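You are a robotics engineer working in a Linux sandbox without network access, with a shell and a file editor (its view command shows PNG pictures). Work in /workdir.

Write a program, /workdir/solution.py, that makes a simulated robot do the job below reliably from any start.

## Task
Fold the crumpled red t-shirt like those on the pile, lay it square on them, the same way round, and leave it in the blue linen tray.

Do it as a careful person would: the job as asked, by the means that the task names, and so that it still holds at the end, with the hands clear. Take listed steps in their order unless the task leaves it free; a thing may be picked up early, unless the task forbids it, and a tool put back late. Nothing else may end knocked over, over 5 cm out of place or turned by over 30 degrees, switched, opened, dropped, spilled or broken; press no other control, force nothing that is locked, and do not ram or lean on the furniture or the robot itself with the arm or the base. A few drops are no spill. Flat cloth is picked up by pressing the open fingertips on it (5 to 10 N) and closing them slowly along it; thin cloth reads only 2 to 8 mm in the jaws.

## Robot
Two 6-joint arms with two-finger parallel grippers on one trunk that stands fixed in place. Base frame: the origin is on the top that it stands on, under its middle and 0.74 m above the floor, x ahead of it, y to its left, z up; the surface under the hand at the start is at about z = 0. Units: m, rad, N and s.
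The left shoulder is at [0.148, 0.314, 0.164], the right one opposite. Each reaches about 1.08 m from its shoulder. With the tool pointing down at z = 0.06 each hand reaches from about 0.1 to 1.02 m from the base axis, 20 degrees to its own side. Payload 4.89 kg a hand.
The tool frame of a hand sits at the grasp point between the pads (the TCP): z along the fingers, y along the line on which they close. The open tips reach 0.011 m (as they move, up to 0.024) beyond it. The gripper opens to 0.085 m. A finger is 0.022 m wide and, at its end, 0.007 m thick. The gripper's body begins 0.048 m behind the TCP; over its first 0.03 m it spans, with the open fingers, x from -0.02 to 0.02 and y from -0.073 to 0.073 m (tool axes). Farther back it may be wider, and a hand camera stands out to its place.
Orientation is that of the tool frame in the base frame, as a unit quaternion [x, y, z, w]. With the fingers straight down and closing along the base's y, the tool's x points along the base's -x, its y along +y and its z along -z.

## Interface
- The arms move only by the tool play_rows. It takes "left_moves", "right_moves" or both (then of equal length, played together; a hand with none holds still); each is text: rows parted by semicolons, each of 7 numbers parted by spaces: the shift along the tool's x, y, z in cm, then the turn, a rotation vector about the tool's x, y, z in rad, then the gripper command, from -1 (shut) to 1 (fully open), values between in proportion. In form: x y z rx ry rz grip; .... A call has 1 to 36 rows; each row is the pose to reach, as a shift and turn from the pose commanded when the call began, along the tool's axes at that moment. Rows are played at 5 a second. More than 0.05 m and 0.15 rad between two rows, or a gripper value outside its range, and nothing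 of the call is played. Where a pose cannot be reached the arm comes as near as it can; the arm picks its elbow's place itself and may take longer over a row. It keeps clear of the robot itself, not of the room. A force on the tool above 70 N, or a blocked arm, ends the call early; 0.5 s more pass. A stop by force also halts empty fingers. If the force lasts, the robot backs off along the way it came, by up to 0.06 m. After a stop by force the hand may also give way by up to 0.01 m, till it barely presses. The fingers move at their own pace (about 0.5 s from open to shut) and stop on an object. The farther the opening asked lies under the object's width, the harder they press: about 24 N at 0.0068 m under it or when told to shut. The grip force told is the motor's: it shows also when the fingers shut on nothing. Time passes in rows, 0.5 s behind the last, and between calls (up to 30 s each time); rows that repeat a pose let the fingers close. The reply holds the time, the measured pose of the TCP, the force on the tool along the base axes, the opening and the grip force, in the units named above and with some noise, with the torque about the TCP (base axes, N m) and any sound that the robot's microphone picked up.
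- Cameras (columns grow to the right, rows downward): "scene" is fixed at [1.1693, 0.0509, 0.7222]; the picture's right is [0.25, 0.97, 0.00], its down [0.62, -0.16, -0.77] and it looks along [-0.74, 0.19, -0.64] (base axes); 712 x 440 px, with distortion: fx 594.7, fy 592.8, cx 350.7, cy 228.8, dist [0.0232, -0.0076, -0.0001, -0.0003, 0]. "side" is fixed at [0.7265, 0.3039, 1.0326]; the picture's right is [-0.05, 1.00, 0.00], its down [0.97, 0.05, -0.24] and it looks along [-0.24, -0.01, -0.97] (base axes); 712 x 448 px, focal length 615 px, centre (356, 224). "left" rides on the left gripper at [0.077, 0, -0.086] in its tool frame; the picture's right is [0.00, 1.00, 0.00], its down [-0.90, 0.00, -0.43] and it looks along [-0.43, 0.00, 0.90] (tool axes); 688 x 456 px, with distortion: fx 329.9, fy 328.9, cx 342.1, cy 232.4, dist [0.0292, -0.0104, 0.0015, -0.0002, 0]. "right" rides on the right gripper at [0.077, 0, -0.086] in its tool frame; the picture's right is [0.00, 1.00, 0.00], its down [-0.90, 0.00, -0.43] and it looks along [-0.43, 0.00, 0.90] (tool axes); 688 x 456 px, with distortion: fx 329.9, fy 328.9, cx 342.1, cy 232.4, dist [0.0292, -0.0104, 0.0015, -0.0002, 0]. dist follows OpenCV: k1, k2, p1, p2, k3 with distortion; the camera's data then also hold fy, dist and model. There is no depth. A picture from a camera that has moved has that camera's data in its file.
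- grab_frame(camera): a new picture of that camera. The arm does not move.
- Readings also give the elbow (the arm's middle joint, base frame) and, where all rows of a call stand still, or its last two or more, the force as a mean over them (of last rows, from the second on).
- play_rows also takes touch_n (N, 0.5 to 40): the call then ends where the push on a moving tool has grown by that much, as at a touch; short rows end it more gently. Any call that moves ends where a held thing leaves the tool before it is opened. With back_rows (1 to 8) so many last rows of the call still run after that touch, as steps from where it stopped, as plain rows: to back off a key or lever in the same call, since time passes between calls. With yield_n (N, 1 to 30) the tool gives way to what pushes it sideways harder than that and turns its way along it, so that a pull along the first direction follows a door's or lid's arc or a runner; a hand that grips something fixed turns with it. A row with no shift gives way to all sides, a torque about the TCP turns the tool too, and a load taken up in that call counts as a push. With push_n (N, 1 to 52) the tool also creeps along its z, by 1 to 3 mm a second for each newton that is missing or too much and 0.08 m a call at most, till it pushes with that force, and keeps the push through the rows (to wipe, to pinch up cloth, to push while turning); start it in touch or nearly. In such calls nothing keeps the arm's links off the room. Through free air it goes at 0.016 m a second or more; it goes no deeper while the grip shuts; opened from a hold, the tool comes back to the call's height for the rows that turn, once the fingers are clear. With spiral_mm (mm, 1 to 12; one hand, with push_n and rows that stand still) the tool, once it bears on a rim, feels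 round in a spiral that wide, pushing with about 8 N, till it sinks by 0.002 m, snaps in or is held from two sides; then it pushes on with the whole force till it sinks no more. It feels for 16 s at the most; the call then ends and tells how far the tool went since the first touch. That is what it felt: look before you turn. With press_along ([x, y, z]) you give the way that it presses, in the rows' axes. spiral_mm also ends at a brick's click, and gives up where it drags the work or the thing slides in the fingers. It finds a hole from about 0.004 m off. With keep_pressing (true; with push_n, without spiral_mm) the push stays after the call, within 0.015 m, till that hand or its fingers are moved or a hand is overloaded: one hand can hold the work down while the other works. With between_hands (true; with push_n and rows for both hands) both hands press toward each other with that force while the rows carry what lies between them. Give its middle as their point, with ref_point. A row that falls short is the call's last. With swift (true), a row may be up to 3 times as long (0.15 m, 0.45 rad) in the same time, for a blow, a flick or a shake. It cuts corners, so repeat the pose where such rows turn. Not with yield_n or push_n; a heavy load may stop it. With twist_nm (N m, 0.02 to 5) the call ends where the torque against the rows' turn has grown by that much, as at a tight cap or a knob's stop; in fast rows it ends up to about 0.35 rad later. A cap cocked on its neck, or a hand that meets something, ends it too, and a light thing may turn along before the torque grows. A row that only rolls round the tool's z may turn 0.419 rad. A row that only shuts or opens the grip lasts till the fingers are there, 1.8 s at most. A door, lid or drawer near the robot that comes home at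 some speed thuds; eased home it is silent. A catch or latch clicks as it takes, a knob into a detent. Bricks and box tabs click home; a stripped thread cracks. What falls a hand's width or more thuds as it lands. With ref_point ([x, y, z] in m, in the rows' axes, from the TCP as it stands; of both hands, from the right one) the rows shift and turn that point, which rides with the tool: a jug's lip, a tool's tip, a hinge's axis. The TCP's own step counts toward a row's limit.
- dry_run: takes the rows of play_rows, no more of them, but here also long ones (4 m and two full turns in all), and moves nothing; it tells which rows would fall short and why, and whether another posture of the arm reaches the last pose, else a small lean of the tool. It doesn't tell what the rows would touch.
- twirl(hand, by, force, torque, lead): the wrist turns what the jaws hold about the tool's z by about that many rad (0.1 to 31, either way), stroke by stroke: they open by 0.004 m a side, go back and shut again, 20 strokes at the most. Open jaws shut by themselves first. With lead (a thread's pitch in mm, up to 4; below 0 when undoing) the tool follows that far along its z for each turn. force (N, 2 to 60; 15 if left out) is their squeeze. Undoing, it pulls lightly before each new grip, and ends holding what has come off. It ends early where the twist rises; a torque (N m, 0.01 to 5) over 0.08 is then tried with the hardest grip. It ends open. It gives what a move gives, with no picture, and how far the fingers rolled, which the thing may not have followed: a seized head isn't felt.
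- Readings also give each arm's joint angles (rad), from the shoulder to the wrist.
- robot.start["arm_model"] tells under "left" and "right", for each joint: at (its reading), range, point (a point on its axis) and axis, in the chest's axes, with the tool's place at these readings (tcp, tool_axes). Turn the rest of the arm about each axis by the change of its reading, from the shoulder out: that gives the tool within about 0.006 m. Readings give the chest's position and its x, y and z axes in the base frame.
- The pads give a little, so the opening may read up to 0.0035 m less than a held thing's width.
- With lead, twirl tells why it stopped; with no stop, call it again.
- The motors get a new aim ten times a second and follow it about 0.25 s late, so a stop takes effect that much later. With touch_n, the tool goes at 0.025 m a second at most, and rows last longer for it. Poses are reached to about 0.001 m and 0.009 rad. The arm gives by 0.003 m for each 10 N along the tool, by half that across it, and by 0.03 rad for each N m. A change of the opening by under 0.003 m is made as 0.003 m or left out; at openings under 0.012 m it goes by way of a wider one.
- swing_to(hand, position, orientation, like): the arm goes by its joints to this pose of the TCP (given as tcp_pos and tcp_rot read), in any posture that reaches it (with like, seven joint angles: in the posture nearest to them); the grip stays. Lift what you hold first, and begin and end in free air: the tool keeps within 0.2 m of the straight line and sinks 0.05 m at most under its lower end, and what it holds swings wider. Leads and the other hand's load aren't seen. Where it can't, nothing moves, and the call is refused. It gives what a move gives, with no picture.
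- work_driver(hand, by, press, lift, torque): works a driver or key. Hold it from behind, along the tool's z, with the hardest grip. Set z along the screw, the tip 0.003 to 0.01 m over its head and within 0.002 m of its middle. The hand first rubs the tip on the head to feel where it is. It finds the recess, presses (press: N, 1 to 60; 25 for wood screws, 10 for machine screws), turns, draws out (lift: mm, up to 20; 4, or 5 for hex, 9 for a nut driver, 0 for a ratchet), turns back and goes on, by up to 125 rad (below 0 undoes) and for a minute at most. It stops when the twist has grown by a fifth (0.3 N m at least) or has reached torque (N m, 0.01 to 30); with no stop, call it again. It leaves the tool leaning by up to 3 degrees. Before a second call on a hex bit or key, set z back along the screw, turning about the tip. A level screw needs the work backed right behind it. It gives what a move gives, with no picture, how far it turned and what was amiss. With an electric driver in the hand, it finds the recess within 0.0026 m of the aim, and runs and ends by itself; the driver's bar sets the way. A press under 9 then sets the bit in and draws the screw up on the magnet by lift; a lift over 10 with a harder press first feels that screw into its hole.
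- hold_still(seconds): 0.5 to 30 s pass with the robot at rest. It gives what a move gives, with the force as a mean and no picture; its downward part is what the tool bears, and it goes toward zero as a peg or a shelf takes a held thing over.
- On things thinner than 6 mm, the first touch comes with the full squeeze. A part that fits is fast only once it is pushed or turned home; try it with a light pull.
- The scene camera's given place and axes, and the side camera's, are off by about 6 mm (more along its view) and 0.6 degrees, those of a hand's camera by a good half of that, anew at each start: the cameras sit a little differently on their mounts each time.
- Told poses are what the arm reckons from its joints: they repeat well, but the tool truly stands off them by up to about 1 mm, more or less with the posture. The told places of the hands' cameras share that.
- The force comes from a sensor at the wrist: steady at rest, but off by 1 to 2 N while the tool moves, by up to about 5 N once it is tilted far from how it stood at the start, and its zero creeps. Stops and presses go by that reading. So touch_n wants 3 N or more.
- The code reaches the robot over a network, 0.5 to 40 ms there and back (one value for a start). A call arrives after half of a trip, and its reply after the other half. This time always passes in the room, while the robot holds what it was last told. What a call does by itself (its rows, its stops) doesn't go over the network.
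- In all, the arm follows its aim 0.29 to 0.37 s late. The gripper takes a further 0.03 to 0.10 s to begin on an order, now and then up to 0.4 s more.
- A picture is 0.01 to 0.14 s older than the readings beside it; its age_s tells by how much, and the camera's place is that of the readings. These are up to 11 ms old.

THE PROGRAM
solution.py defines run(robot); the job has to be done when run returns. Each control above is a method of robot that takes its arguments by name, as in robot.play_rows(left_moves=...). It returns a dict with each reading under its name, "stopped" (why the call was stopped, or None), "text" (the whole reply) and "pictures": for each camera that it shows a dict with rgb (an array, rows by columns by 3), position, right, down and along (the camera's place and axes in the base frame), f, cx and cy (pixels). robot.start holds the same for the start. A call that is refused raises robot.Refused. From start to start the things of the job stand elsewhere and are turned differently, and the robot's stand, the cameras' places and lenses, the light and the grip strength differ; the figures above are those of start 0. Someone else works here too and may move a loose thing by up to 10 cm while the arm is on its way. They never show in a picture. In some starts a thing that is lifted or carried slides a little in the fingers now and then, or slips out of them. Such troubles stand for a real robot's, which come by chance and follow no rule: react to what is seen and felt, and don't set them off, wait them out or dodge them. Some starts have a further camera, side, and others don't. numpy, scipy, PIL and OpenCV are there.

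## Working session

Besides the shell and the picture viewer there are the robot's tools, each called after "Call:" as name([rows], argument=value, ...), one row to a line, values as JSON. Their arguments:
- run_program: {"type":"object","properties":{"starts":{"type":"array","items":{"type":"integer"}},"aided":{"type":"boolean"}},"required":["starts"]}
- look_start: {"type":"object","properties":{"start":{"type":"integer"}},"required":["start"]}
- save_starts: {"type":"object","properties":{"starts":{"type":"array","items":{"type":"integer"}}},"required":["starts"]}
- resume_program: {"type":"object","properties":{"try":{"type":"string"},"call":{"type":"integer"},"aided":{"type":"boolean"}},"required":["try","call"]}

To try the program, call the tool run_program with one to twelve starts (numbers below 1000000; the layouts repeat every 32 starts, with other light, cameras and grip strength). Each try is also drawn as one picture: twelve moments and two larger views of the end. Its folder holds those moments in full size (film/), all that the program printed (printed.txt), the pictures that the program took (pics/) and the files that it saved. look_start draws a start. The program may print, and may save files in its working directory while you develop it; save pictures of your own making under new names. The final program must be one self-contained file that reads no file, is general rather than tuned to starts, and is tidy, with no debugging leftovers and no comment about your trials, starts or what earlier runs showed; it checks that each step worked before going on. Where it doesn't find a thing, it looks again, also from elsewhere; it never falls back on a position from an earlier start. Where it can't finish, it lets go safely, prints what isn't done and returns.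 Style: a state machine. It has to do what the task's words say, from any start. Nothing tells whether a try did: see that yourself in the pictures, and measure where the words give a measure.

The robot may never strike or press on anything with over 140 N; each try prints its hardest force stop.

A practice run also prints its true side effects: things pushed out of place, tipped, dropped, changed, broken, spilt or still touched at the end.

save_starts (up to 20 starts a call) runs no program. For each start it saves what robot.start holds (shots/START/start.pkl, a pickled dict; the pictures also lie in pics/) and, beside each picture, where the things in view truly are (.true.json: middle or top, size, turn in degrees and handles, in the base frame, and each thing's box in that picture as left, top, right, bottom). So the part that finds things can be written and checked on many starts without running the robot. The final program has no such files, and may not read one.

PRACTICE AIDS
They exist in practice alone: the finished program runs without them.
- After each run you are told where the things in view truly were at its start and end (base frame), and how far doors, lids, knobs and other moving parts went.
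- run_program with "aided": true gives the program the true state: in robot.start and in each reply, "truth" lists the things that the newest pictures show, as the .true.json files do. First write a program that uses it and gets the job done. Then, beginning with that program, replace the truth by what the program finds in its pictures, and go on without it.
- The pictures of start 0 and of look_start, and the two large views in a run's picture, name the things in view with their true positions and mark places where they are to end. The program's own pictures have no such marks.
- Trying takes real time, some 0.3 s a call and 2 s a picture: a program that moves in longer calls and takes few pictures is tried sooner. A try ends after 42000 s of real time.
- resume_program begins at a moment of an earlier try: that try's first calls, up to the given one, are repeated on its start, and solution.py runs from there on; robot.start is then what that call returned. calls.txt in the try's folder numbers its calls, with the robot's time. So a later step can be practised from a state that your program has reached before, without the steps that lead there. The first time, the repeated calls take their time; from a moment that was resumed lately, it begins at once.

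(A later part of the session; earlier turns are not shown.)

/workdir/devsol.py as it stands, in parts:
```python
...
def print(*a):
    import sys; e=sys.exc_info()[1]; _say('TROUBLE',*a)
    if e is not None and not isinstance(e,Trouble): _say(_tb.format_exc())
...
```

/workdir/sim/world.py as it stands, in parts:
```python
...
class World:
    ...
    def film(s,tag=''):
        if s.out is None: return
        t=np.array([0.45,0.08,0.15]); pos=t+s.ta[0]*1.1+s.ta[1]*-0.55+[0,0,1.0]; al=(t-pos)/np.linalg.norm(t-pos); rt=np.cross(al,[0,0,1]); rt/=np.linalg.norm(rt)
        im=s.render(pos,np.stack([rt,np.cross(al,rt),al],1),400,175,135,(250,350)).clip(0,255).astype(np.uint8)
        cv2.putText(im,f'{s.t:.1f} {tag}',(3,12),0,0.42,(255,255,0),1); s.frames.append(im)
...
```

```bash
cd /workdir; for s in 38 42 47 48; do echo "== $s"; grep -v "play \|hold " runs/015_start$s/log.txt | cut -c1-230; done
```

```text
== 38
    0s t=  0.0 #0 STATE survey
   11s t=  2.0 #3   tray (0.584,0.436,1.4) seen 0.93
   21s t=  4.5 #5   tray (0.583,0.435,181.5) seen 1.00
   22s t=  4.5 #5   pile (0.589,0.433,2.6)
   23s t=  4.5 #5   table (0.342,0.024,0.4) [0.47, 0.6]
   27s t=  4.5 #5   cloth area 0.043 hidden 0.0000 up True letters False at [0.655, 0.019]
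   27s t=  4.5 #5 STATE pull_out
   48s t=  9.8 #8   cloth area 0.045 hidden 0.0000 up True letters False at [0.651, 0.025]
  529s t= 24.4 #13 STATE trail
  817s t= 31.9 #15 STATE take_far_end
  926s t= 33.9 #18   cloth area 0.086 hidden 0.0030 up False letters False at [0.552, 0.077]
 2071s t= 54.4 #26 STATE lay_open
 2409s t= 62.6 #31 STATE assess
 2425s t= 65.7 #34   cloth area 0.125 hidden 0.0000 up False letters False at [0.415, -0.123]
 2426s t= 65.7 #34   doubled iou 0.810 pleats 0.103
 2426s t= 65.7 #34   as_laid {('hem', 1): [0.275, 0.214], ('hem', -1): [0.6, -0.05], ('sleeve', -1): [0.419, -0.508], ('shoulder', -1): [0.382, -0.535]}
 2426s t= 65.7 #34 STATE spread
 3040s t= 87.5 #39 STATE draw_flat
 3286s t= 96.3 #44 STATE assess
 3299s t= 98.9 #47   cloth area 0.303 hidden 0.0007 up True letters True at [0.379, -0.173]
 3311s t=101.9 #50   cloth area 0.301 hidden 0.0000 up True letters True at [0.38, -0.174]
 3311s t=101.9 #50   match (0.116,0.016,-39.6) iou 0.926
 3311s t=101.9 #50   align (0.124,0.028,-43.3) mm [17, 11, 8, 4, 3, 3, 3, 5, 8, 3, 6, 3, 8, 3, 3, 6, 3, 5, 41, 33, 24, 12, 3, 7, 12, 3, 45, 39, 30, 20, 11, 3, 6, 14, 20, 26]
 3311s t=101.9 #50 STATE spread
 3766s t=118.8 #55 STATE draw_flat
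 4015s t=126.8 #60 STATE assess
 4026s t=129.4 #63   cloth area 0.295 hidden 0.0000 up False letters False at [0.422, -0.188]
 4026s t=129.4 #63   match (0.157,-0.001,-39.7) iou 0.896
 4026s t=129.4 #63   align (0.200,0.033,-44.0) mm [64, 58, 54, 50, 46, 44, 41, 40, 4, 8, 7, 3, 5, 3, 3, 4, 3, 4, 21, 17, 10, 4, 6, 18, 30, 41, 5, 3, 8, 14, 19, 22, 25, 28, 29, 18]
 4026s t=129.4 #63 STATE fold_side
 4026s t=129.4 #63   edge from [0.3, 0.0] way (0, 1): 0.199
 4026s t=129.4 #63   straight (0.158,-0.016,-38.2) side 1
 4273s t=141.5 #69 STATE fold_hem
 4287s t=144.3 #72   cloth area 0.221 hidden 0.0000 up False letters False at [0.375, -0.225]
 4287s t=144.3 #72   match (0.165,0.012,-41.1) iou 0.907
 4287s t=144.3 #72   edge from [0.06, 0.0] way (0, 1): 0.130
 4287s t=144.3 #72   edge from [0.18, 0.0] way (0, 1): 0.126
 4287s t=144.3 #72   edge from [0.3, 0.0] way (0, 1): 0.128
 4287s t=144.3 #72   edge from [0.42, 0.0] way (0, 1): 0.129
 4287s t=144.3 #72   edge from [0.54, 0.0] way (0, 1): 0.130
 4287s t=144.3 #72   edge from [0.55, 0.08] way (1, 0): 0.115
 4287s t=144.3 #72   edge from [0.55, 0.06] way (1, 0): 0.113
 4287s t=144.3 #72   edge from [0.55, -0.06] way (1, 0): 0.103
 4287s t=144.3 #72   edge from [0.55, -0.08] way (1, 0): 0.098
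 4287s t=144.3 #72   squared (0.174,-0.001,-41.0) side 1
 4287s t=144.3 #72   edge from [0.07, 0.0] way (0, -1): 0.225
 4287s t=144.3 #72   edge from [0.12, 0.112] way (-1, 0): 0.147
 4287s t=144.3 #72   edge from [0.12, -0.2] way (-1, 0): 0.135
 4831s t=162.0 #78 STATE measure
 4849s t=164.6 #81   cloth area 0.120 hidden 0.0000 up False letters False at [0.493, -0.334]
 4849s t=164.6 #81   match (0.184,0.011,-42.8) iou 0.944
 4849s t=164.6 #81   edge from [0.35, 0.0] way (0, 1): 0.130
 4849s t=164.6 #81   edge from [0.41, 0.0] way (0, 1): 0.131
 4849s t=164.6 #81   edge from [0.47, 0.0] way (0, 1): 0.131
 4849s t=164.6 #81   edge from [0.53, 0.0] way (0, 1): 0.131
 4849s t=164.6 #81   edge from [0.59, 0.0] way (0, 1): 0.129
 4849s t=164.6 #81   edge from [0.55, 0.08] way (1, 0): 0.100
 4849s t=164.6 #81   edge from [0.55, 0.06] way (1, 0): 0.099
 4849s t=164.6 #81   edge from [0.55, -0.06] way (1, 0): 0.089
 4849s t=164.6 #81   edge from [0.55, -0.08] way (1, 0): 0.083
 4849s t=164.6 #81   squared (0.175,0.001,-41.3) side 1
 4849s t=164.6 #81   edge from [0.45, 0.1] way (-1, 0): 0.161
 4849s t=164.6 #81   edge from [0.45, -0.1] way (-1, 0): 0.163
 4849s t=164.6 #81   edge from [0.566, 0.0] way (0, 1): 0.133
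 4849s t=164.6 #81   edge from [0.331, 0.0] way (0, 1): 0.131
 4849s t=164.6 #81   edge from [0.332, 0.0] way (0, -1): 0.215
 4849s t=164.6 #81 STATE fetch_tray
 4862s t=167.5 #83   tray (0.583,0.435,181.5) seen 1.00
 4877s t=170.4 #85   tray (0.583,0.435,1.5) seen 1.00
 4944s t=181.8 #90   tray (0.588,0.163,181.3) seen 1.00
 4944s t=181.8 #90   pile (0.595,0.169,3.0)
 4944s t=181.8 #90 STATE drape
 5348s t=195.9 #97 STATE measure
 5368s t=199.7 #100   cloth area 0.122 hidden 0.0000 up False letters False at [0.494, -0.332]
 5368s t=199.7 #100   match (0.183,0.010,-42.3) iou 0.942
 5368s t=199.7 #100   edge from [0.35, 0.0] way (0, 1): 0.128
 5368s t=199.7 #100   edge from [0.41, 0.0] way (0, 1): 0.131
 5368s t=199.7 #100   edge from [0.47, 0.0] way (0, 1): 0.134
 5368s t=199.7 #100   edge from [0.53, 0.0] way (0, 1): 0.133
 5368s t=199.7 #100   edge from [0.59, 0.0] way (0, 1): 0.130
 5368s t=199.7 #100   edge from [0.55, 0.08] way (1, 0): 0.106
 5368s t=199.7 #100   edge from [0.55, 0.06] way (1, 0): 0.103
 5368s t=199.7 #100   edge from [0.55, -0.06] way (1, 0): 0.091
 5368s t=199.7 #100   edge from [0.55, -0.08] way (1, 0): 0.089
 5368s t=199.7 #100   squared (0.178,-0.004,-40.7) side 1
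 5368s t=199.7 #100   edge from [0.45, 0.1] way (-1, 0): 0.170
 5368s t=199.7 #100   edge from [0.45, -0.1] way (-1, 0): 0.170
 5368s t=199.7 #100   edge from [0.55, 0.0] way (0, 1): 0.131
 5368s t=199.7 #100   edge from [0.322, 0.0] way (0, 1): 0.129
 5368s t=199.7 #100   edge from [0.325, 0.0] way (0, -1): 0.217
 5368s t=199.7 #100 STATE fetch_tray
 5381s t=202.3 #102   tray (0.589,0.164,1.4) seen 1.00
 5396s t=205.1 #104   tray (0.590,0.164,1.1) seen 1.00
 5396s t=205.1 #104   pile (0.594,0.169,2.6)
 5396s t=205.1 #104 STATE drape
 5697s t=215.4 #110   left_behind False scoop 0.036 0.45 0.027 truth None
 6362s t=228.6 #115 STATE check
 6406s t=232.7 #117   tray (0.591,0.171,2.6) seen 1.00
 6406s t=232.7 #117   flaws {'sticking out': 1.73, 'off the middle': 0.08, 'too far along': 0.11}
 6406s t=232.7 #117 STATE finish
 6414s t=234.1 #119   tray (0.591,0.172,2.8) seen 1.00
 6612s t=245.5 #124   tray (0.576,0.439,183.9) seen 1.00
 6622s t=247.9 #125 END
== 42
    0s t=  0.0 #0 STATE survey
   10s t=  2.0 #3   tray (0.577,0.435,180.0) seen 0.93
   21s t=  4.5 #5   tray (0.578,0.438,180.0) seen 1.00
   21s t=  4.5 #5   pile (0.584,0.435,361.0)
   21s t=  4.5 #5   table (0.335,0.019,360.0) [0.469, 0.601]
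   24s t=  4.5 #5   cloth area 0.043 hidden 0.0000 up True letters False at [0.618, 0.022]
   24s t=  4.5 #5 STATE pull_out
   45s t=  9.7 #8   cloth area 0.046 hidden 0.0000 up True letters False at [0.618, 0.028]
  335s t= 19.2 #13 STATE trail
  647s t= 26.8 #15 STATE take_far_end
  725s t= 28.6 #18   cloth area 0.045 hidden 0.0033 up False letters False at [0.555, 0.146]
 1406s t= 41.2 #26 STATE trail
 1678s t= 47.5 #28 STATE take_far_end
 1772s t= 49.6 #31   cloth area 0.054 hidden 0.0021 up False letters False at [0.531, -0.22]
 2355s t= 64.6 #39 STATE lay_open
 2644s t= 73.6 #44 STATE assess
 2663s t= 76.8 #47   cloth area 0.220 hidden 0.0000 up True letters True at [0.496, -0.179]
 2663s t= 76.8 #47   match (0.925,-0.116,191.8) iou 0.701
 2664s t= 76.8 #47   doubled iou 0.907 pleats 0.010
 2664s t= 76.8 #47   as_laid {('hem', 1): [0.293, 0.21], ('sleeve', 1): [0.707, 0.045], ('shoulder', 1): [0.71, -0.094], ('sleeve', -1): [0.372, -0.523], ('shoulder', -1): [0.486, -0.49]}
 2664s t= 76.8 #47 STATE spread
 3385s t=106.9 #52 STATE draw_flat
 3760s t=115.0 #57 STATE assess
 3772s t=117.6 #60   cloth area 0.305 hidden 0.0004 up False letters False at [0.411, -0.191]
 3772s t=117.6 #60   match (0.147,-0.004,-38.2) iou 0.969
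 3772s t=117.6 #60   align (0.150,-0.001,-38.6) mm [22, 14, 11, 9, 8, 7, 6, 5, 3, 6, 3, 5, 10, 5, 6, 3, 6, 9, 9, 8, 5, 3, 3, 7, 5, 3, 6, 2, 3, 3, 2, 2, 3, 3, 5, 7]
 3772s t=117.6 #60 STATE fold_side
 3772s t=117.6 #60   edge from [0.3, 0.0] way (0, 1): 0.234
 3772s t=117.6 #60   straight (0.151,-0.000,-38.8) side 1
 4076s t=129.4 #66 STATE fold_hem
 4088s t=132.2 #69   cloth area 0.232 hidden 0.0000 up False letters False at [0.366, -0.231]
 4088s t=132.2 #69   match (0.152,0.005,-39.1) iou 0.959
 4088s t=132.2 #69   edge from [0.06, 0.0] way (0, 1): 0.128
 4088s t=132.2 #69   edge from [0.18, 0.0] way (0, 1): 0.136
 4088s t=132.2 #69   edge from [0.3, 0.0] way (0, 1): 0.134
 4088s t=132.2 #69   edge from [0.42, 0.0] way (0, 1): 0.131
 4088s t=132.2 #69   edge from [0.54, 0.0] way (0, 1): 0.130
 4088s t=132.2 #69   edge from [0.55, 0.08] way (1, 0): 0.104
 4088s t=132.2 #69   edge from [0.55, 0.06] way (1, 0): 0.107
 4088s t=132.2 #69   edge from [0.55, -0.06] way (1, 0): 0.099
 4088s t=132.2 #69   edge from [0.55, -0.08] way (1, 0): 0.103
 4088s t=132.2 #69   squared (0.158,-0.000,-39.1) side 1
 4088s t=132.2 #69   edge from [0.07, 0.0] way (0, -1): 0.239
 4088s t=132.2 #69   edge from [0.12, 0.112] way (-1, 0): 0.139
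 4088s t=132.2 #69   edge from [0.12, -0.2] way (-1, 0): 0.126
 4631s t=150.2 #75 STATE measure
 4664s t=152.8 #78   cloth area 0.126 hidden 0.0000 up False letters False at [0.483, -0.329]
 4664s t=152.8 #78   match (0.167,0.007,-40.9) iou 0.953
 4664s t=152.8 #78   edge from [0.35, 0.0] way (0, 1): 0.140
 4664s t=152.8 #78   edge from [0.41, 0.0] way (0, 1): 0.138
 4664s t=152.8 #78   edge from [0.47, 0.0] way (0, 1): 0.135
 4664s t=152.8 #78   edge from [0.53, 0.0] way (0, 1): 0.133
 4664s t=152.8 #78   edge from [0.59, 0.0] way (0, 1): 0.131
 4664s t=152.8 #78   edge from [0.55, 0.08] way (1, 0): 0.100
 4664s t=152.8 #78   edge from [0.55, 0.06] way (1, 0): 0.100
 4664s t=152.8 #78   edge from [0.55, -0.06] way (1, 0): 0.095
 4664s t=152.8 #78   edge from [0.55, -0.08] way (1, 0): 0.098
 4664s t=152.8 #78   squared (0.166,0.006,-40.3) side 1
 4664s t=152.8 #78   edge from [0.45, 0.1] way (-1, 0): 0.158
 4664s t=152.8 #78   edge from [0.45, -0.1] way (-1, 0): 0.163
 4664s t=152.8 #78   edge from [0.552, 0.0] way (0, 1): 0.131
 4664s t=152.8 #78   edge from [0.334, 0.0] way (0, 1): 0.135
 4664s t=152.8 #78   edge from [0.332, 0.0] way (0, -1): 0.247
 4664s t=152.8 #78 STATE fetch_tray
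 4681s t=156.4 #80   tray (0.578,0.438,-0.0) seen 1.00
 4696s t=160.1 #82   tray (0.578,0.438,0.0) seen 1.00
 4756s t=171.3 #87   tray (0.572,0.162,179.2) seen 1.00
 4756s t=171.3 #87   pile (0.579,0.166,360.3)
 4756s t=171.3 #87 STATE drape
 5084s t=182.4 #93   left_behind False scoop 0.036 0.45 0.027 truth None
 5677s t=195.8 #98 STATE check
 5698s t=200.8 #100   tray (0.576,0.169,-0.4) seen 1.00
 5698s t=200.8 #100   flaws {'sticking out': 1.18, 'off the middle': 0.32, 'too far along': 0.32}
 5698s t=200.8 #100 STATE finish
 5706s t=202.1 #102   tray (0.577,0.170,-0.5) seen 1.00
 5874s t=213.4 #107   tray (0.576,0.440,359.4) seen 1.00
 5882s t=215.6 #108 END
== 47
    0s t=  0.0 #0 STATE survey
   11s t=  2.0 #3   tray (0.624,0.480,180.4) seen 0.86
   22s t=  4.3 #5   tray (0.623,0.481,0.0) seen 1.00
   23s t=  4.3 #5   pile (0.626,0.478,361.1)
   24s t=  4.3 #5   table (0.424,0.073,360.0) [0.437, 0.595]
   27s t=  4.3 #5   cloth area 0.042 hidden 0.0000 up True letters False at [0.638, 0.091]
   27s t=  4.3 #5 STATE pull_out
   50s t= 10.4 #8   cloth area 0.044 hidden 0.0000 up True letters False at [0.631, 0.094]
  636s t= 25.6 #13 STATE trail
 1052s t= 33.9 #15 STATE take_far_end
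 1161s t= 36.0 #18   cloth area 0.055 hidden 0.0031 up False letters False at [0.576, 0.112]
 1854s t= 49.9 #26 STATE trail
 2151s t= 57.2 #28 STATE take_far_end
 2225s t= 59.2 #31   cloth area 0.079 hidden 0.0025 up False letters True at [0.519, -0.149]
 3120s t= 84.0 #39 STATE lay_open
 3347s t= 92.0 #44 STATE assess
 3360s t= 95.1 #47   cloth area 0.194 hidden 0.0001 up False letters False at [0.518, -0.148]
 3361s t= 95.1 #47   doubled iou 0.899 pleats 0.024
 3362s t= 95.1 #47   as_laid {('hem', 1): [0.358, 0.22], ('sleeve', 1): [0.74, 0.037], ('shoulder', 1): [0.72, -0.096], ('sleeve', -1): [0.371, -0.484], ('shoulder', -1): [0.394, -0.471]}
 3362s t= 95.1 #47 STATE spread
 4078s t=118.7 #52 STATE draw_flat
 4330s t=126.7 #57 STATE assess
 4341s t=129.1 #60   cloth area 0.290 hidden 0.0000 up False letters False at [0.409, -0.052]
 4341s t=129.1 #60   match (0.715,0.076,-152.7) iou 0.901
 4341s t=129.1 #60   align (0.680,0.124,-146.8) mm [17, 14, 10, 4, 3, 2, 3, 5, 7, 2, 3, 2, 3, 3, 4, 5, 18, 27, 4, 28, 35, 42, 46, 49, 55, 60, -1, 26, 20, 31, 20, 11, 3, 18, 27, 26]
 4341s t=129.1 #60 STATE spread
 4845s t=148.9 #65 STATE draw_flat
 5085s t=156.5 #70 STATE assess
 5102s t=159.3 #73   cloth area 0.318 hidden 0.0000 up False letters False at [0.437, -0.049]
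 5102s t=159.3 #73   match (0.541,0.259,-111.7) iou 0.932
 5102s t=159.3 #73   align (0.530,0.249,-110.6) mm [7, 10, 11, 3, 3, 3, 4, 5, 5, 2, 4, 2, 9, 5, 6, 2, 4, 6, 19, 16, 14, 13, 13, 14, 13, 10, 6, 19, 19, 20, 21, 23, 23, 24, 25, 28]
 5102s t=159.3 #73 STATE fold_side
 5102s t=159.3 #73   edge from [0.3, 0.0] way (0, 1): 0.235
 5102s t=159.3 #73   straight (0.533,0.248,-110.9) side 1
 5402s t=171.1 #79 STATE fold_hem
 5412s t=172.9 #82   cloth area 0.234 hidden 0.0028 up False letters False at [0.382, -0.02]
 5424s t=174.9 #85   cloth area 0.234 hidden 0.0000 up False letters False at [0.381, -0.018]
 5424s t=174.9 #85   match (0.543,0.256,-112.4) iou 0.937
 5424s t=174.9 #85   edge from [0.06, 0.0] way (0, 1): 0.124
 5424s t=174.9 #85   edge from [0.18, 0.0] way (0, 1): 0.133
 5424s t=174.9 #85   edge from [0.3, 0.0] way (0, 1): 0.130
 5424s t=174.9 #85   edge from [0.42, 0.0] way (0, 1): 0.131
 5424s t=174.9 #85   edge from [0.54, 0.0] way (0, 1): 0.131
 5424s t=174.9 #85   edge from [0.55, 0.08] way (1, 0): 0.106
 5424s t=174.9 #85   edge from [0.55, 0.06] way (1, 0): 0.104
 5424s t=174.9 #85   edge from [0.55, -0.06] way (1, 0): 0.111
 5424s t=174.9 #85   edge from [0.55, -0.08] way (1, 0): 0.109
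 5424s t=174.9 #85   squared (0.534,0.248,-111.7) side 1
 5424s t=174.9 #85   edge from [0.07, 0.0] way (0, -1): 0.226
 5424s t=174.9 #85   edge from [0.12, 0.112] way (-1, 0): 0.158
 5424s t=174.9 #85   edge from [0.12, -0.2] way (-1, 0): 0.135
 5793s t=189.9 #91 STATE measure
 5834s t=192.2 #94   cloth area 0.126 hidden 0.0003 up False letters False at [0.324, -0.169]
 5835s t=192.2 #94   match (0.548,0.235,-113.0) iou 0.941
 5835s t=192.2 #94   edge from [0.35, 0.0] way (0, 1): 0.133
 5835s t=192.2 #94   edge from [0.41, 0.0] way (0, 1): 0.133
 5835s t=192.2 #94   edge from [0.47, 0.0] way (0, 1): 0.133
 5835s t=192.2 #94   edge from [0.53, 0.0] way (0, 1): 0.135
 5835s t=192.2 #94   edge from [0.59, 0.0] way (0, 1): 0.133
 5835s t=192.2 #94   edge from [0.55, 0.08] way (1, 0): 0.095
 5835s t=192.2 #94   edge from [0.55, 0.06] way (1, 0): 0.101
 5835s t=192.2 #94   edge from [0.55, -0.06] way (1, 0): 0.096
 5835s t=192.2 #94   edge from [0.55, -0.08] way (1, 0): 0.099
 5835s t=192.2 #94   squared (0.536,0.239,-111.5) side 1
 5835s t=192.2 #94   edge from [0.45, 0.1] way (-1, 0): 0.161
 5835s t=192.2 #94   edge from [0.45, -0.1] way (-1, 0): 0.166
 5835s t=192.2 #94   edge from [0.568, 0.0] way (0, 1): 0.133
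 5835s t=192.2 #94   edge from [0.331, 0.0] way (0, 1): 0.134
 5835s t=192.2 #94   edge from [0.329, 0.0] way (0, -1): 0.234
 5835s t=192.2 #94 STATE fetch_tray
 5849s t=195.9 #96   tray (0.623,0.481,180.0) seen 1.00
 5878s t=202.5 #98   tray (0.623,0.481,0.0) seen 1.00
 5942s t=213.7 #103   tray (0.621,0.175,-0.1) seen 1.00
 5942s t=213.7 #103   pile (0.626,0.179,361.1)
 5942s t=213.7 #103 STATE drape
 6383s t=226.3 #109   left_behind False scoop 0.036 0.45 0.027 truth None
 6993s t=239.1 #114 STATE check
 7008s t=242.4 #116   tray (0.623,0.179,180.0) seen 1.00
 7008s t=242.4 #116   flaws {'sticking out': 1.33, 'off the middle': 0.51, 'too far along': 0.37}
 7008s t=242.4 #116 STATE finish
 7017s t=244.5 #118   tray (0.623,0.179,180.0) seen 1.00
 7182s t=256.7 #123   tray (0.623,0.478,0.1) seen 1.00
 7190s t=259.0 #124 END
== 48
    0s t=  0.0 #0 STATE survey
   11s t=  2.0 #3   tray (0.563,0.485,185.0) seen 0.90
   22s t=  4.5 #5   tray (0.562,0.485,5.1) seen 1.00
   23s t=  4.5 #5   pile (0.567,0.483,366.3)
   24s t=  4.5 #5   table (0.417,0.073,360.0) [0.439, 0.599]
   27s t=  4.5 #5   cloth area 0.044 hidden 0.0000 up True letters False at [0.693, 0.078]
   27s t=  4.5 #5 STATE pull_out
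   48s t=  9.9 #8   cloth area 0.045 hidden 0.0000 up True letters False at [0.69, 0.081]
  555s t= 24.6 #13 STATE trail
  852s t= 32.3 #15 STATE take_far_end
  942s t= 34.2 #18   cloth area 0.050 hidden 0.0021 up False letters False at [0.55, 0.108]
 2268s t= 63.1 #30 STATE trail
 2548s t= 70.4 #32 STATE take_far_end
 2631s t= 72.5 #35   cloth area 0.061 hidden 0.0023 up False letters False at [0.565, -0.165]
 3150s t= 86.9 #43 STATE lay_open
 3353s t= 94.7 #48 STATE assess
 3367s t= 97.8 #51   cloth area 0.221 hidden 0.0000 up True letters True at [0.602, -0.149]
 3367s t= 97.8 #51   match (0.897,0.134,230.3) iou 0.782
 3368s t= 97.8 #51   doubled iou 0.909 pleats 0.013
 3368s t= 97.8 #51   as_laid {('sleeve', 1): [0.825, -0.474], ('shoulder', 1): [0.712, -0.445], ('hem', -1): [0.727, 0.265], ('sleeve', -1): [0.33, -0.03], ('shoulder', -1): [0.371, -0.151]}
 3368s t= 97.8 #51 STATE spread
 4442s t=132.5 #56 STATE draw_flat
 4721s t=140.2 #61 STATE assess
 4739s t=142.6 #64   cloth area 0.296 hidden 0.0000 up False letters False at [0.447, -0.099]
 4740s t=142.6 #64   match (0.763,-0.016,-162.2) iou 0.916
 4740s t=142.6 #64   align (0.742,0.008,-160.2) mm [10, 13, 7, 2, 2, 2, 2, 3, 6, 3, 3, 2, 5, 5, 2, 10, 23, 26, 14, 20, 22, 24, 27, 29, 33, 37, 41, 7, 28, 24, 21, 11, 10, 9, 6, 10]
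 4740s t=142.6 #64 STATE spread
 5088s t=158.8 #69 STATE draw_flat
 5378s t=167.8 #74 STATE assess
 5395s t=171.1 #77   cloth area 0.322 hidden 0.0000 up False letters False at [0.46, -0.101]
 5395s t=171.1 #77   match (0.330,0.197,-69.4) iou 0.942
 5395s t=171.1 #77   align (0.338,0.184,-69.6) mm [11, 6, 4, 3, 3, 2, 4, 6, 4, 6, 6, 3, 5, 4, 6, 5, 2, 3, 2, 2, 10, 8, 5, 2, 2, 6, 8, 21, 23, 23, 24, 26, 26, 29, 29, 32]
 5395s t=171.1 #77 STATE fold_side
 5395s t=171.1 #77   edge from [0.3, 0.0] way (0, 1): 0.234
 5395s t=171.1 #77   straight (0.340,0.185,-69.7) side 1
 5709s t=182.7 #83 STATE fold_hem
 5725s t=184.5 #86   cloth area 0.244 hidden 0.0006 up False letters False at [0.402, -0.11]
 5736s t=186.7 #89   cloth area 0.242 hidden 0.0000 up False letters False at [0.401, -0.111]
 5736s t=186.7 #89   match (0.342,0.201,-70.4) iou 0.938
 5736s t=186.7 #89   edge from [0.06, 0.0] way (0, 1): 0.135
 5736s t=186.7 #89   edge from [0.18, 0.0] way (0, 1): 0.131
 5736s t=186.7 #89   edge from [0.3, 0.0] way (0, 1): 0.135
 5736s t=186.7 #89   edge from [0.42, 0.0] way (0, 1): 0.131
 5736s t=186.7 #89   edge from [0.54, 0.0] way (0, 1): 0.131
 5736s t=186.7 #89   edge from [0.55, 0.08] way (1, 0): 0.110
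 5736s t=186.7 #89   edge from [0.55, 0.06] way (1, 0): 0.107
 5736s t=186.7 #89   edge from [0.55, -0.06] way (1, 0): 0.115
 5736s t=186.7 #89   edge from [0.55, -0.08] way (1, 0): 0.118
 5736s t=186.7 #89   squared (0.351,0.186,-70.8) side 1
 5736s t=186.7 #89   edge from [0.07, 0.0] way (0, -1): 0.246
 5736s t=186.7 #89   edge from [0.12, 0.112] way (-1, 0): 0.161
 5736s t=186.7 #89   edge from [0.12, -0.2] way (-1, 0): 0.143
 6326s t=204.2 #95 STATE measure
 6348s t=206.4 #98   cloth area 0.133 hidden 0.0000 up False letters False at [0.454, -0.26]
 6348s t=206.4 #98   match (0.364,0.192,-72.7) iou 0.930
 6348s t=206.4 #98   edge from [0.35, 0.0] way (0, 1): 0.151
 6348s t=206.4 #98   edge from [0.41, 0.0] way (0, 1): 0.144
 6348s t=206.4 #98   edge from [0.47, 0.0] way (0, 1): 0.138
 6348s t=206.4 #98   edge from [0.53, 0.0] way (0, 1): 0.136
 6348s t=206.4 #98   edge from [0.59, 0.0] way (0, 1): 0.134
 6348s t=206.4 #98   edge from [0.55, 0.08] way (1, 0): 0.098
 6348s t=206.4 #98   edge from [0.55, 0.06] way (1, 0): 0.096
 6348s t=206.4 #98   edge from [0.55, -0.06] way (1, 0): 0.105
 6348s t=206.4 #98   edge from [0.55, -0.08] way (1, 0): 0.109
 6348s t=206.4 #98   squared (0.366,0.183,-71.9) side 1
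 6348s t=206.4 #98   edge from [0.45, 0.1] way (-1, 0): 0.169
 6348s t=206.4 #98   edge from [0.45, -0.1] way (-1, 0): 0.181
 6348s t=206.4 #98   edge from [0.57, 0.0] way (0, 1): 0.130
 6348s t=206.4 #98   edge from [0.323, 0.0] way (0, 1): 0.145
 6348s t=206.4 #98   edge from [0.314, 0.0] way (0, -1): 0.250
 6348s t=206.4 #98 STATE fetch_tray
 6364s t=209.2 #100   tray (0.561,0.486,185.3) seen 1.00
 6399s t=216.0 #102   tray (0.562,0.485,5.0) seen 1.00
 6468s t=227.6 #107   tray (0.586,0.187,4.9) seen 1.00
 6468s t=227.6 #107   pile (0.591,0.193,366.0)
 6468s t=227.6 #107 STATE drape
 6785s t=241.2 #113   left_behind False scoop 0.036 0.45 0.027 truth None
 7338s t=254.0 #118 STATE check
 7354s t=257.3 #120   tray (0.591,0.194,5.1) seen 1.00
 7354s t=257.3 #120   flaws {'sticking out': 1.66, 'off the middle': 0.87, 'too far along': 0.03}
 7355s t=257.3 #120 STATE finish
 7360s t=258.6 #122   tray (0.591,0.194,5.1) seen 1.00
 7522s t=270.0 #127   tray (0.561,0.489,5.4) seen 1.00
 7530s t=272.2 #128 END
```

```bash
cd /workdir; cat tools/pk.py; cat tools/st.sh; ls runs/015_start38 | tr '\n' ' '
```

```text
# pk.py out-size run:pattern ... : top-down views of the pile in the pile's frame
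import sys,glob,pickle,re,cv2,numpy as np
sys.path.insert(0,'/workdir'); import final as F
def top(files,pile,z,res=0.001,half=(0.25,0.21)):
    x,y=np.meshgrid(np.arange(half[0],-half[0],-res),np.arange(half[1],-half[1],-res),indexing='ij')
    P=pile.world(np.stack([x,y],-1)); out=[]
    for f in files:
        pic,clear=pickle.load(open(f[:-4]+'.pkl','rb')); im=cv2.imread(f)
        px,d=F.project(pic,np.dstack([P,np.full(x.shape,z)]).astype(np.float32))
        o=cv2.remap(im,px.astype(np.float32),None,cv2.INTER_CUBIC); o=(255*np.clip(o/255*1.5,0,1)**0.8).astype(np.uint8)
        to=lambda p:np.round(np.c_[(half[1]-p[:,1])/res,(half[0]-p[:,0])/res]).astype(np.int32)
        cv2.polylines(o,[to(F.PILE_OUTLINE)],True,(0,255,255),1); cv2.polylines(o,[to(F.box(F.PILE_HALF+0.015))],True,(0,255,0),1); cv2.polylines(o,[to(F.box(F.PILE_HALF-0.025))],True,(255,255,0),1)
        cv2.line(o,tuple(map(int,to(np.array([[0.2,0]]))[0])),tuple(map(int,to(np.array([[-0.2,0]]))[0])),(255,255,255),1)
        cv2.putText(o,f.split('start')[-1],(4,16),0,0.55,(0,0,255),2); out.append(o)
    return out
if __name__=='__main__':
    out=[]
    for run in sys.argv[1:]:
        log=open(run+'/log.txt').read(); 
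        for m in re.finditer(r'#(\d+) STATE check',log):
            n=int(m[1]); p=re.findall(r'pile \(([^)]*)\)',log[:m.start()])[-1].split(','); pile=F.Frame([float(p[0]),float(p[1])],np.radians(float(p[2])))
            fs=sorted(glob.glob(run+'/r*.jpg')); k=lambda f:int(f.split('/')[-1][1:4])
            before=[f for f in fs if k(f)<=n and 'peel' not in f][-1:]; after=[f for f in fs if k(f)>n][:1]
            out+=top(before,pile,0.043)+top(after,pile,0.062)
            t=re.search(r'TRUTH (.*)',log[m.start():])
            if t:
                t=eval(t[1])[0]; print(run,'corners',np.round(pile.local(t['corners']),3).tolist(),'neck',np.round(pile.local(t['neck']),3),'own',np.round(pile.local(t['own_corners']),3).tolist(),'top',t['top_z'])
    out+=[out[0]*0]*(-len(out)%4)
    cv2.imwrite('/workdir/view/o.jpg',np.vstack([np.hstack(out[i:i+4]) for i in range(0,len(out),4)]),[1,88])
#!/bin/sh
for d in "$@"; do echo "== $d"; grep "STATE\|TROUBLE\|Trace\|Error" $d/log.txt | sed 's/.* t= *\([0-9]*\)\.[0-9] #\([0-9]*\) STATE \(.*\)/\3(\1,#\2)/; s/.*TROUBLE \(.*\)/[\1]/' | tr '\n' ' '; echo; done
c011_pull_out.jpg c013_pull_out.jpg c015_trail.jpg c017_take_far_end.jpg c020_take_far_end.jpg c022_take_far_end.jpg c024_take_far_end.jpg c026_take_far_end.jpg c028_lay_open.jpg c030_lay_open.jpg c037_spread.jpg c039_spread.jpg c041_draw_flat.jpg c043_draw_flat.jpg c053_spread.jpg c055_spread.jpg c057_draw_flat.jpg c059_draw_flat.jpg c066_fold_side.jpg c068_fold_side.jpg c075_fold_hem.jpg c077_fold_hem.jpg c093_drape.jpg c095_drape.jpg c107_drape.jpg c109_drape.jpg c112_drape.jpg c114_drape.jpg calls.txt d01_pile.jpg d02_table.jpg d03_pull_out.jpg d04_take_far_end.jpg d05_spread.jpg d06_spread.jpg d07_fold_side.jpg d08_fold_hem.jpg d09_pile.jpg d10_drape.jpg d11_pile.jpg d12_drape.jpg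 d13_peel.jpg d14_check.jpg film film.png log.txt pics printed.txt r003_survey0.jpg r003_survey0.pkl r003_survey1.jpg r003_survey1.pkl r005_survey0.jpg r005_survey0.pkl r018_far.jpg r072_fold_hem0.jpg r072_fold_hem0.pkl r072_fold_hem1.jpg r072_fold_hem1.pkl r081_measure0.jpg r081_measure0.pkl r081_measure1.jpg r081_measure1.pkl r083_fetch_tray0.jpg r083_fetch_tray0.pkl r085_fetch_tray0.jpg r085_fetch_tray0.pkl r090_fetch_tray0.jpg r090_fetch_tray0.pkl r100_measure0.jpg r100_measure0.pkl r100_measure1.jpg r100_measure1.pkl r102_fetch_tray0.jpg r102_fetch_tray0.pkl r104_fetch_tray0.jpg r104_fetch_tray0.pkl r110_peel0.jpg r110_peel0.pkl r117_check0.jpg r117_check0.pkl r119_finish0.jpg r119_finish0.pkl r124_finish0.jpg r124_finish0.pkl s000_survey.pkl s005_pull_out.pkl s013_trail.pkl s015_take_far_end.pkl s026_lay_open.pkl s031_assess.pkl s034_spread.pkl s039_draw_flat.pkl s044_assess.pkl s050_spread.pkl s055_draw_flat.pkl s060_assess.pkl s063_fold_side.pkl s069_fold_hem.pkl s078_measure.pkl s081_fetch_tray.pkl s090_drape.pkl s097_measure.pkl s100_fetch_tray.pkl s104_drape.pkl s115_check.pkl s117_finish.pkl solution.py 
```

```bash
cd /workdir; python3 tools/pk.py runs/015_start38 runs/015_start42 runs/015_start47 runs/015_start48
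```

```text
(no output)
```

View /workdir/view/o.jpg

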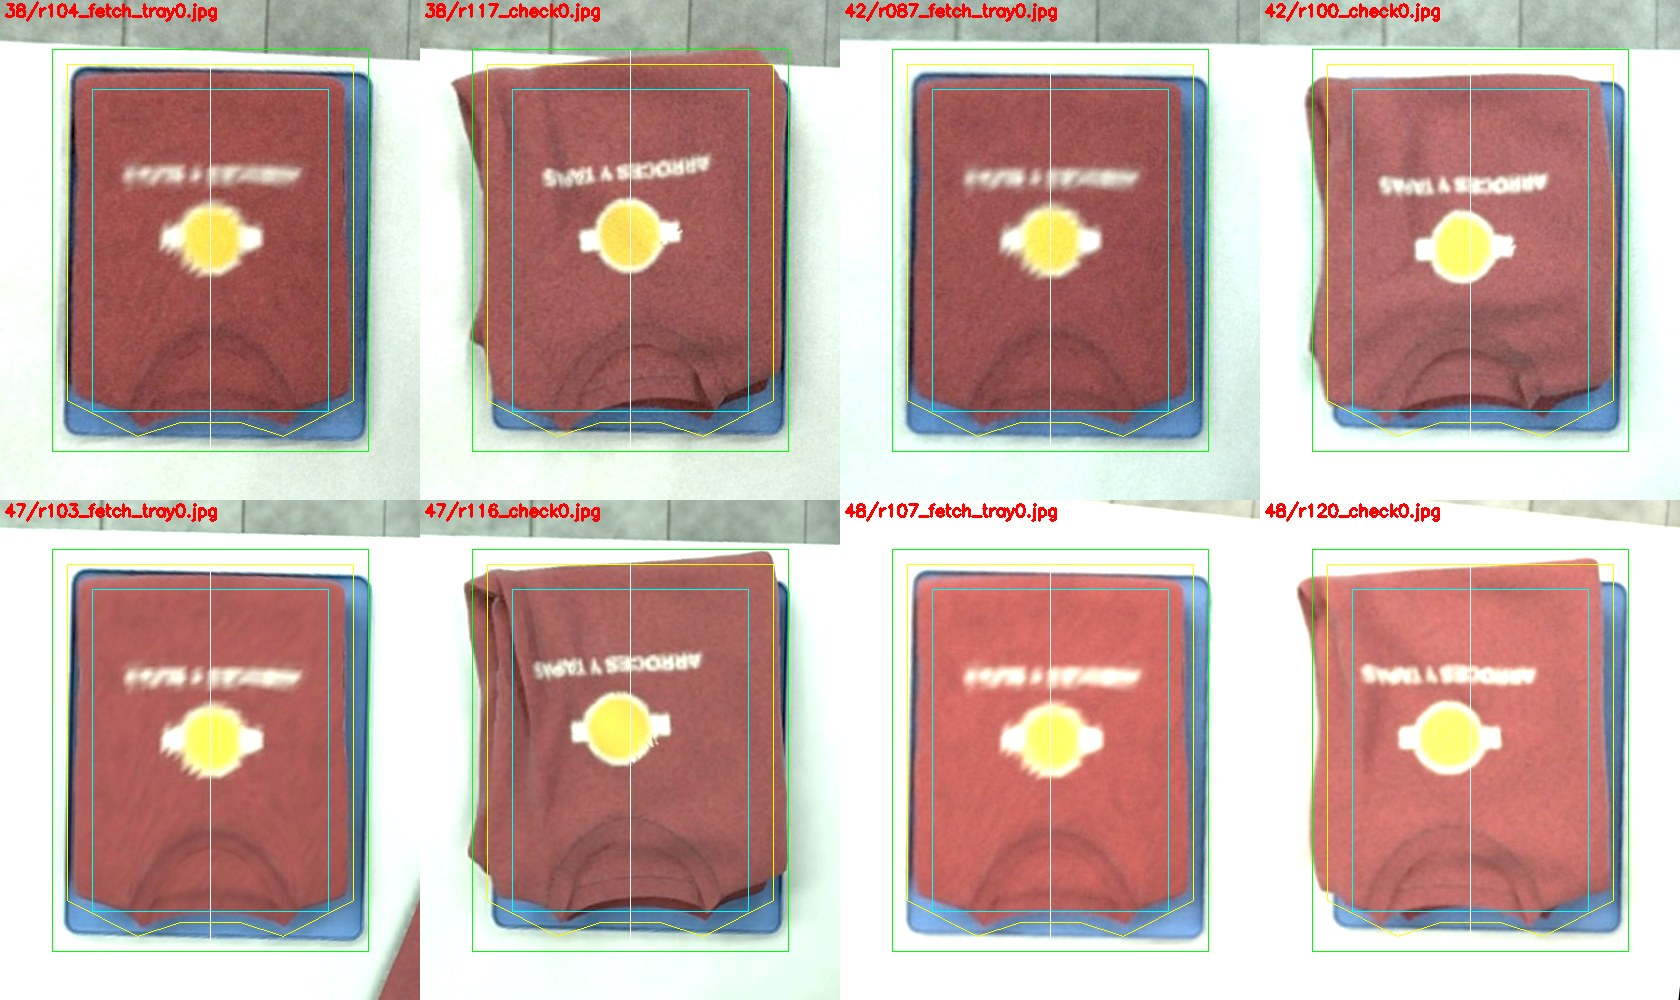

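```bash
cd /workdir; python3 - <<'E'
import glob,cv2,numpy as np
rows=[]
for s in (38,42,47,48):
    fs=sorted(glob.glob(f'runs/015_start{s}/c*_drape.jpg'))[-3:]
    im=[cv2.imread(f) for f in fs]
    rows.append(np.hstack([cv2.resize(i,(640,400)) for i in im]))
cv2.imwrite('view/o.jpg',np.vstack(rows),[1,85])
E
ls runs/015_start38/film
```

```text
00_0s.png
01_24s.png
02_46s.png
03_58s.png
04_82s.png
05_95s.png
06_121s.png
07_140s.png
08_160s.png
09_190s.png
10_215s.png
11_248s.png
```

View /workdir/view/o.jpg

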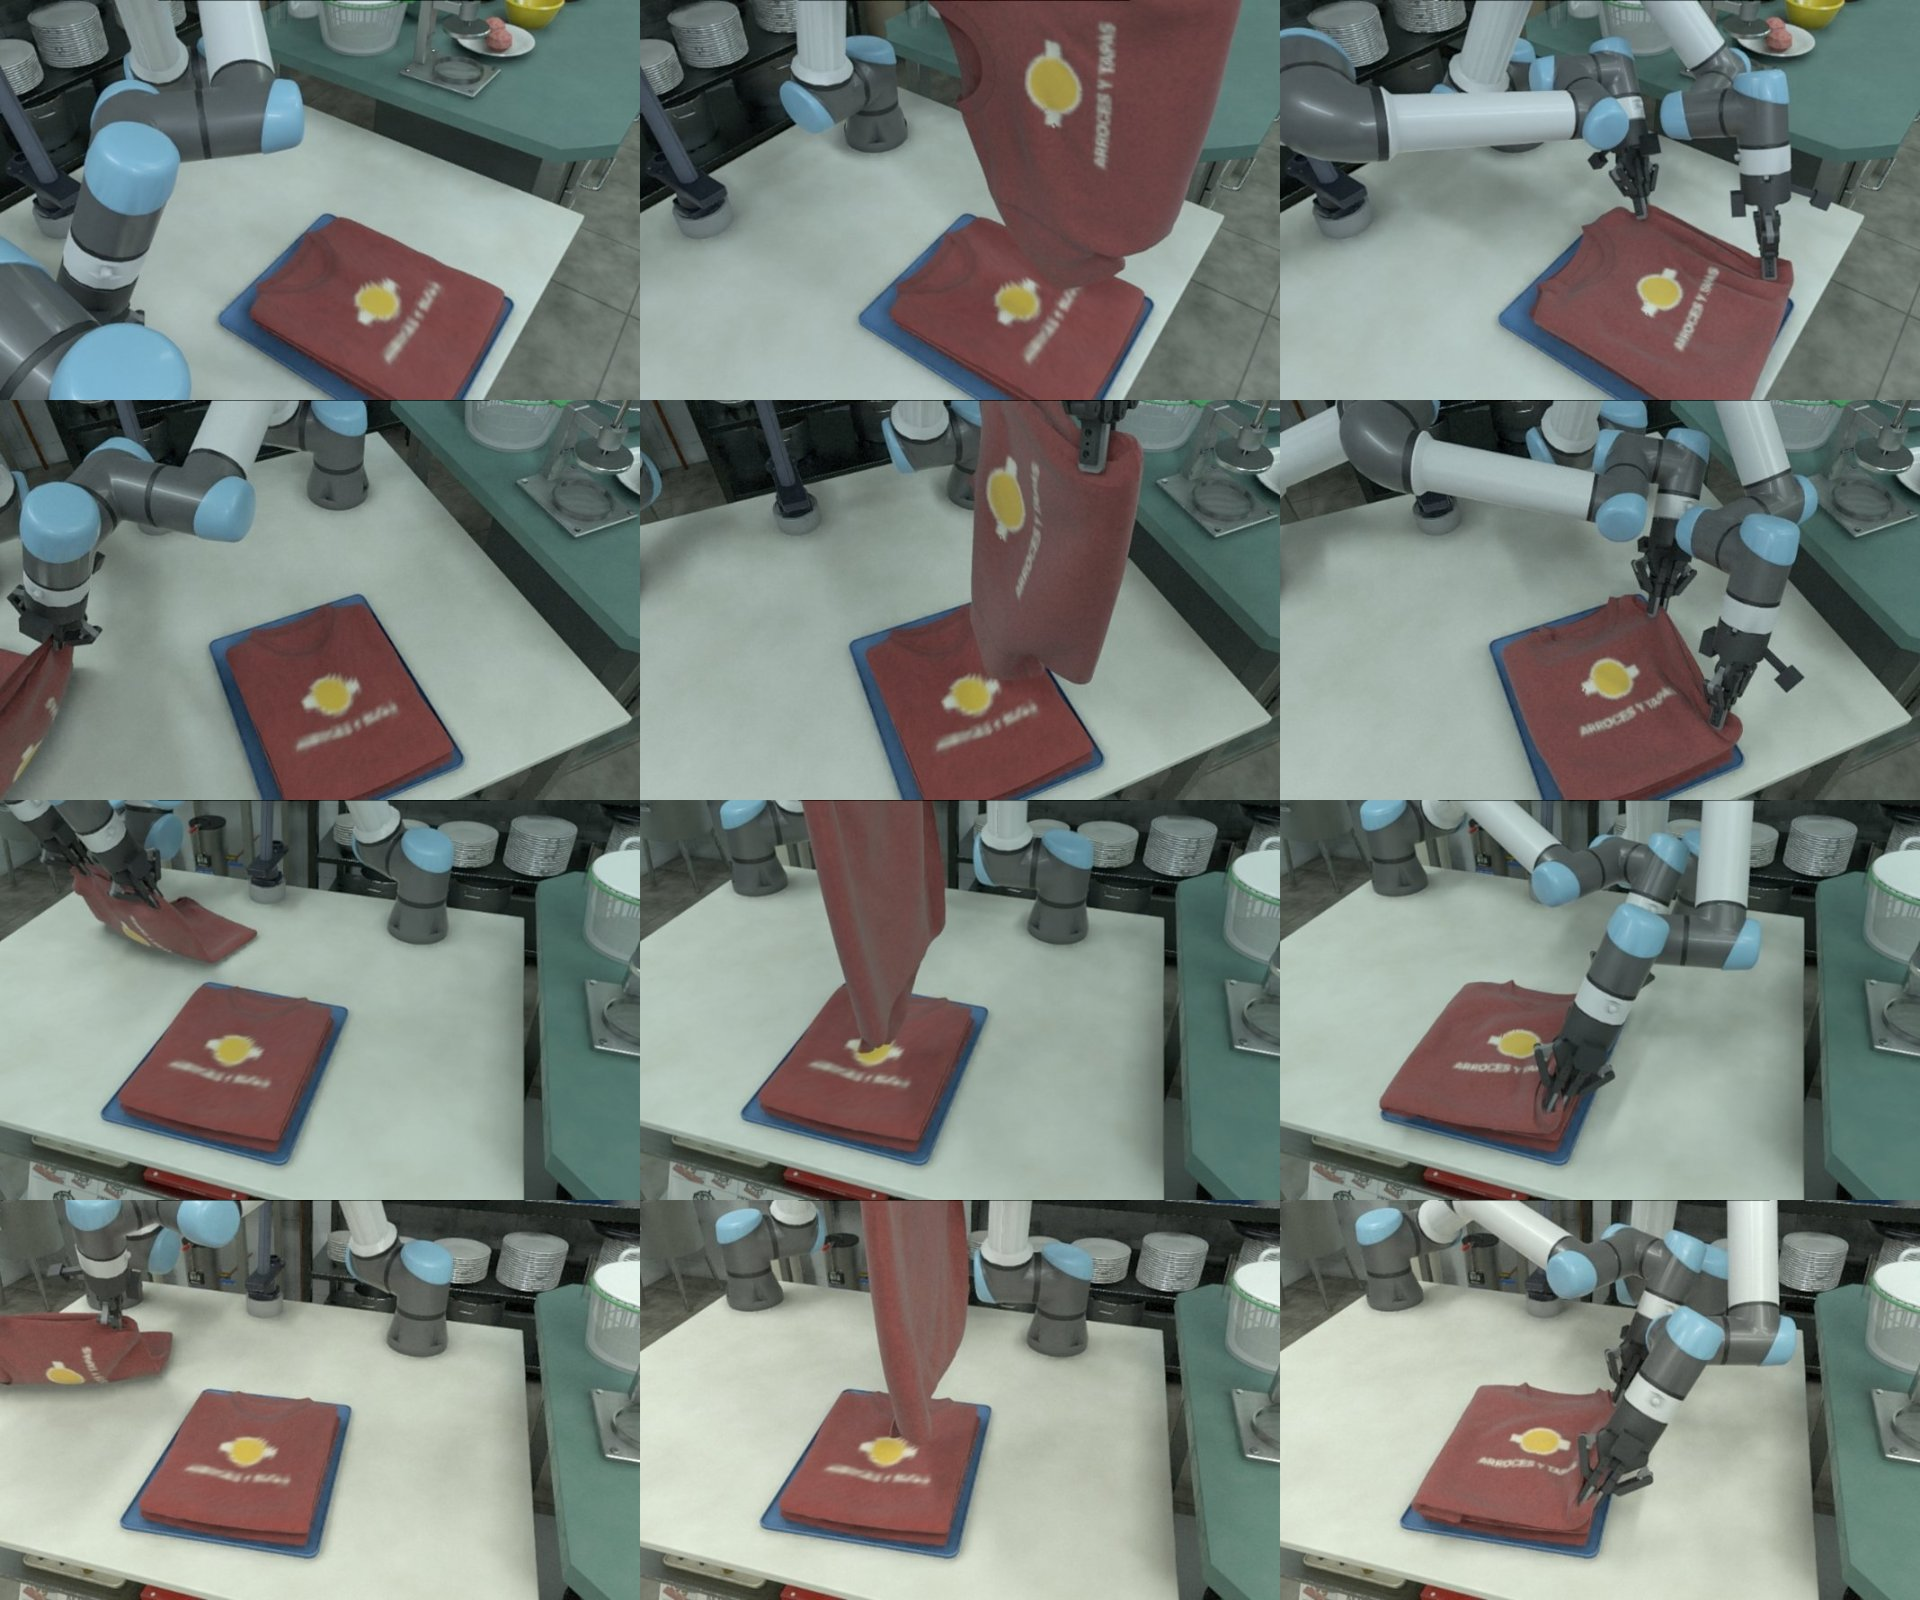

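```bash
cd /workdir; python3 - <<'E'
import glob,cv2,numpy as np
im=[cv2.imread(f'runs/015_start{s}/film.png') for s in (38,42,47,48)]
print(im[0].shape)
h=im[0].shape[0]
cv2.imwrite('view/o.jpg',np.vstack([i[-460:] for i in im]),[1,88])
E
grep -h TRUTH runs/01[234]*/log.txt | sed 's/.*top_z/top_z/' | cut -c1-60; sed -n 1,80p sim/go.py; ls sim tools
```

```text
(1000, 1280, 3)
top_z': 0.083, 'own_corners': [[0.412, 0.226, 0.045], [0.473
top_z': 0.082, 'own_corners': [[0.486, 0.007, 0.047], [0.535
top_z': 0.085, 'own_corners': [[0.541, 0.232, 0.045], [0.536
top_z': 0.089, 'own_corners': [[0.744, 0.133, 0.044], [0.781
top_z': 0.1, 'own_corners': [[0.673, 0.3, 0.045], [0.667, 0.
top_z': 0.1, 'own_corners': [[0.45, 0.167, 0.054], [0.439, 0
top_z': 0.087, 'own_corners': [[0.433, 0.218, 0.061], [0.436
top_z': 0.09, 'own_corners': [[0.561, 0.157, 0.052], [0.514,
top_z': 0.083, 'own_corners': [[0.508, 0.151, 0.049], [0.452
top_z': 0.082, 'own_corners': [[0.516, 0.038, 0.048], [0.551
import sys,shutil,os,time; from world import *
st=int(sys.argv[1]); opt=eval('dict('+','.join(sys.argv[2:])+')'); d=f'/workdir/sim/out/{st}'; shutil.rmtree(d,ignore_errors=True); os.makedirs(d)
g={}; src=os.environ.get('SRC','/workdir/devsol.py'); exec(compile(open(src).read(),src,'exec'),g); g['LAST_INSETS']=(0.024,0.024); g['ZIGZAG'][:3]=[(0.33,0.035,0.51,1),(0.2,0.293,0.278,1),(0.2,0.138,0.172,.4)]; g['FOUR_LAYERS']=0; g['ROUNDS']=opt.get('rounds',1); g['_Log'].dir=d; g['DEV'].update(opt)
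w=World(st,out=1,slip=opt.get('slip',0))
w.say=g['_say']
def flat(x,y,a,f):
    q=np.c_[UV[:,1]-0.34,UV[:,0]*f]@axes(math.radians(a))[:2,:2]; X[:,:2]=q+[x,y]; X[:,2]=0.003; V[:]=0
if opt.get('flat'): flat(*opt['flat'])
if opt.get('flat2'):
    a0=g['Job'].assess
    def assess(j):
        if opt.get('flat2'): flat(*opt.pop('flat2')); w.free=w.t; w.hold_still(1)
        return a0(j)
    g['Job'].assess=assess
w.every=opt.get('every',5); t=time.time(); g['run'](w)
w.frames.append(w.top(w.pile,800)); w.save(d+'/film.jpg',6)
print(st,f'{time.time()-t:.0f}s t={w.t:.0f}',w.verdict(),w.notes[:5]); print('  ',' '.join(l.split('STATE')[1].strip() if 'STATE' in l else '['+l.split('TROUBLE')[1].strip()+']' for l in open(d+'/log.txt') if 'STATE' in l or 'TROUBLE' in l))
sim:
cloth.py
go.py
heaps
jit.py
many.sh
out
reg.sh
t1.py
t2.py
t3.py
t4.py
t5.py
world.py

tools:
dbl.py
dm.py
enh.py
geo.py
lastpic.sh
mock.py
mont.py
ms.py
o3.py
ov2.py
overview.py
pk.py
pl.py
reach2.py
replay.py
rooms.py
st.sh
tips.py
tl.py
tpl.py
tpl2.py
vw.py
why.py
```

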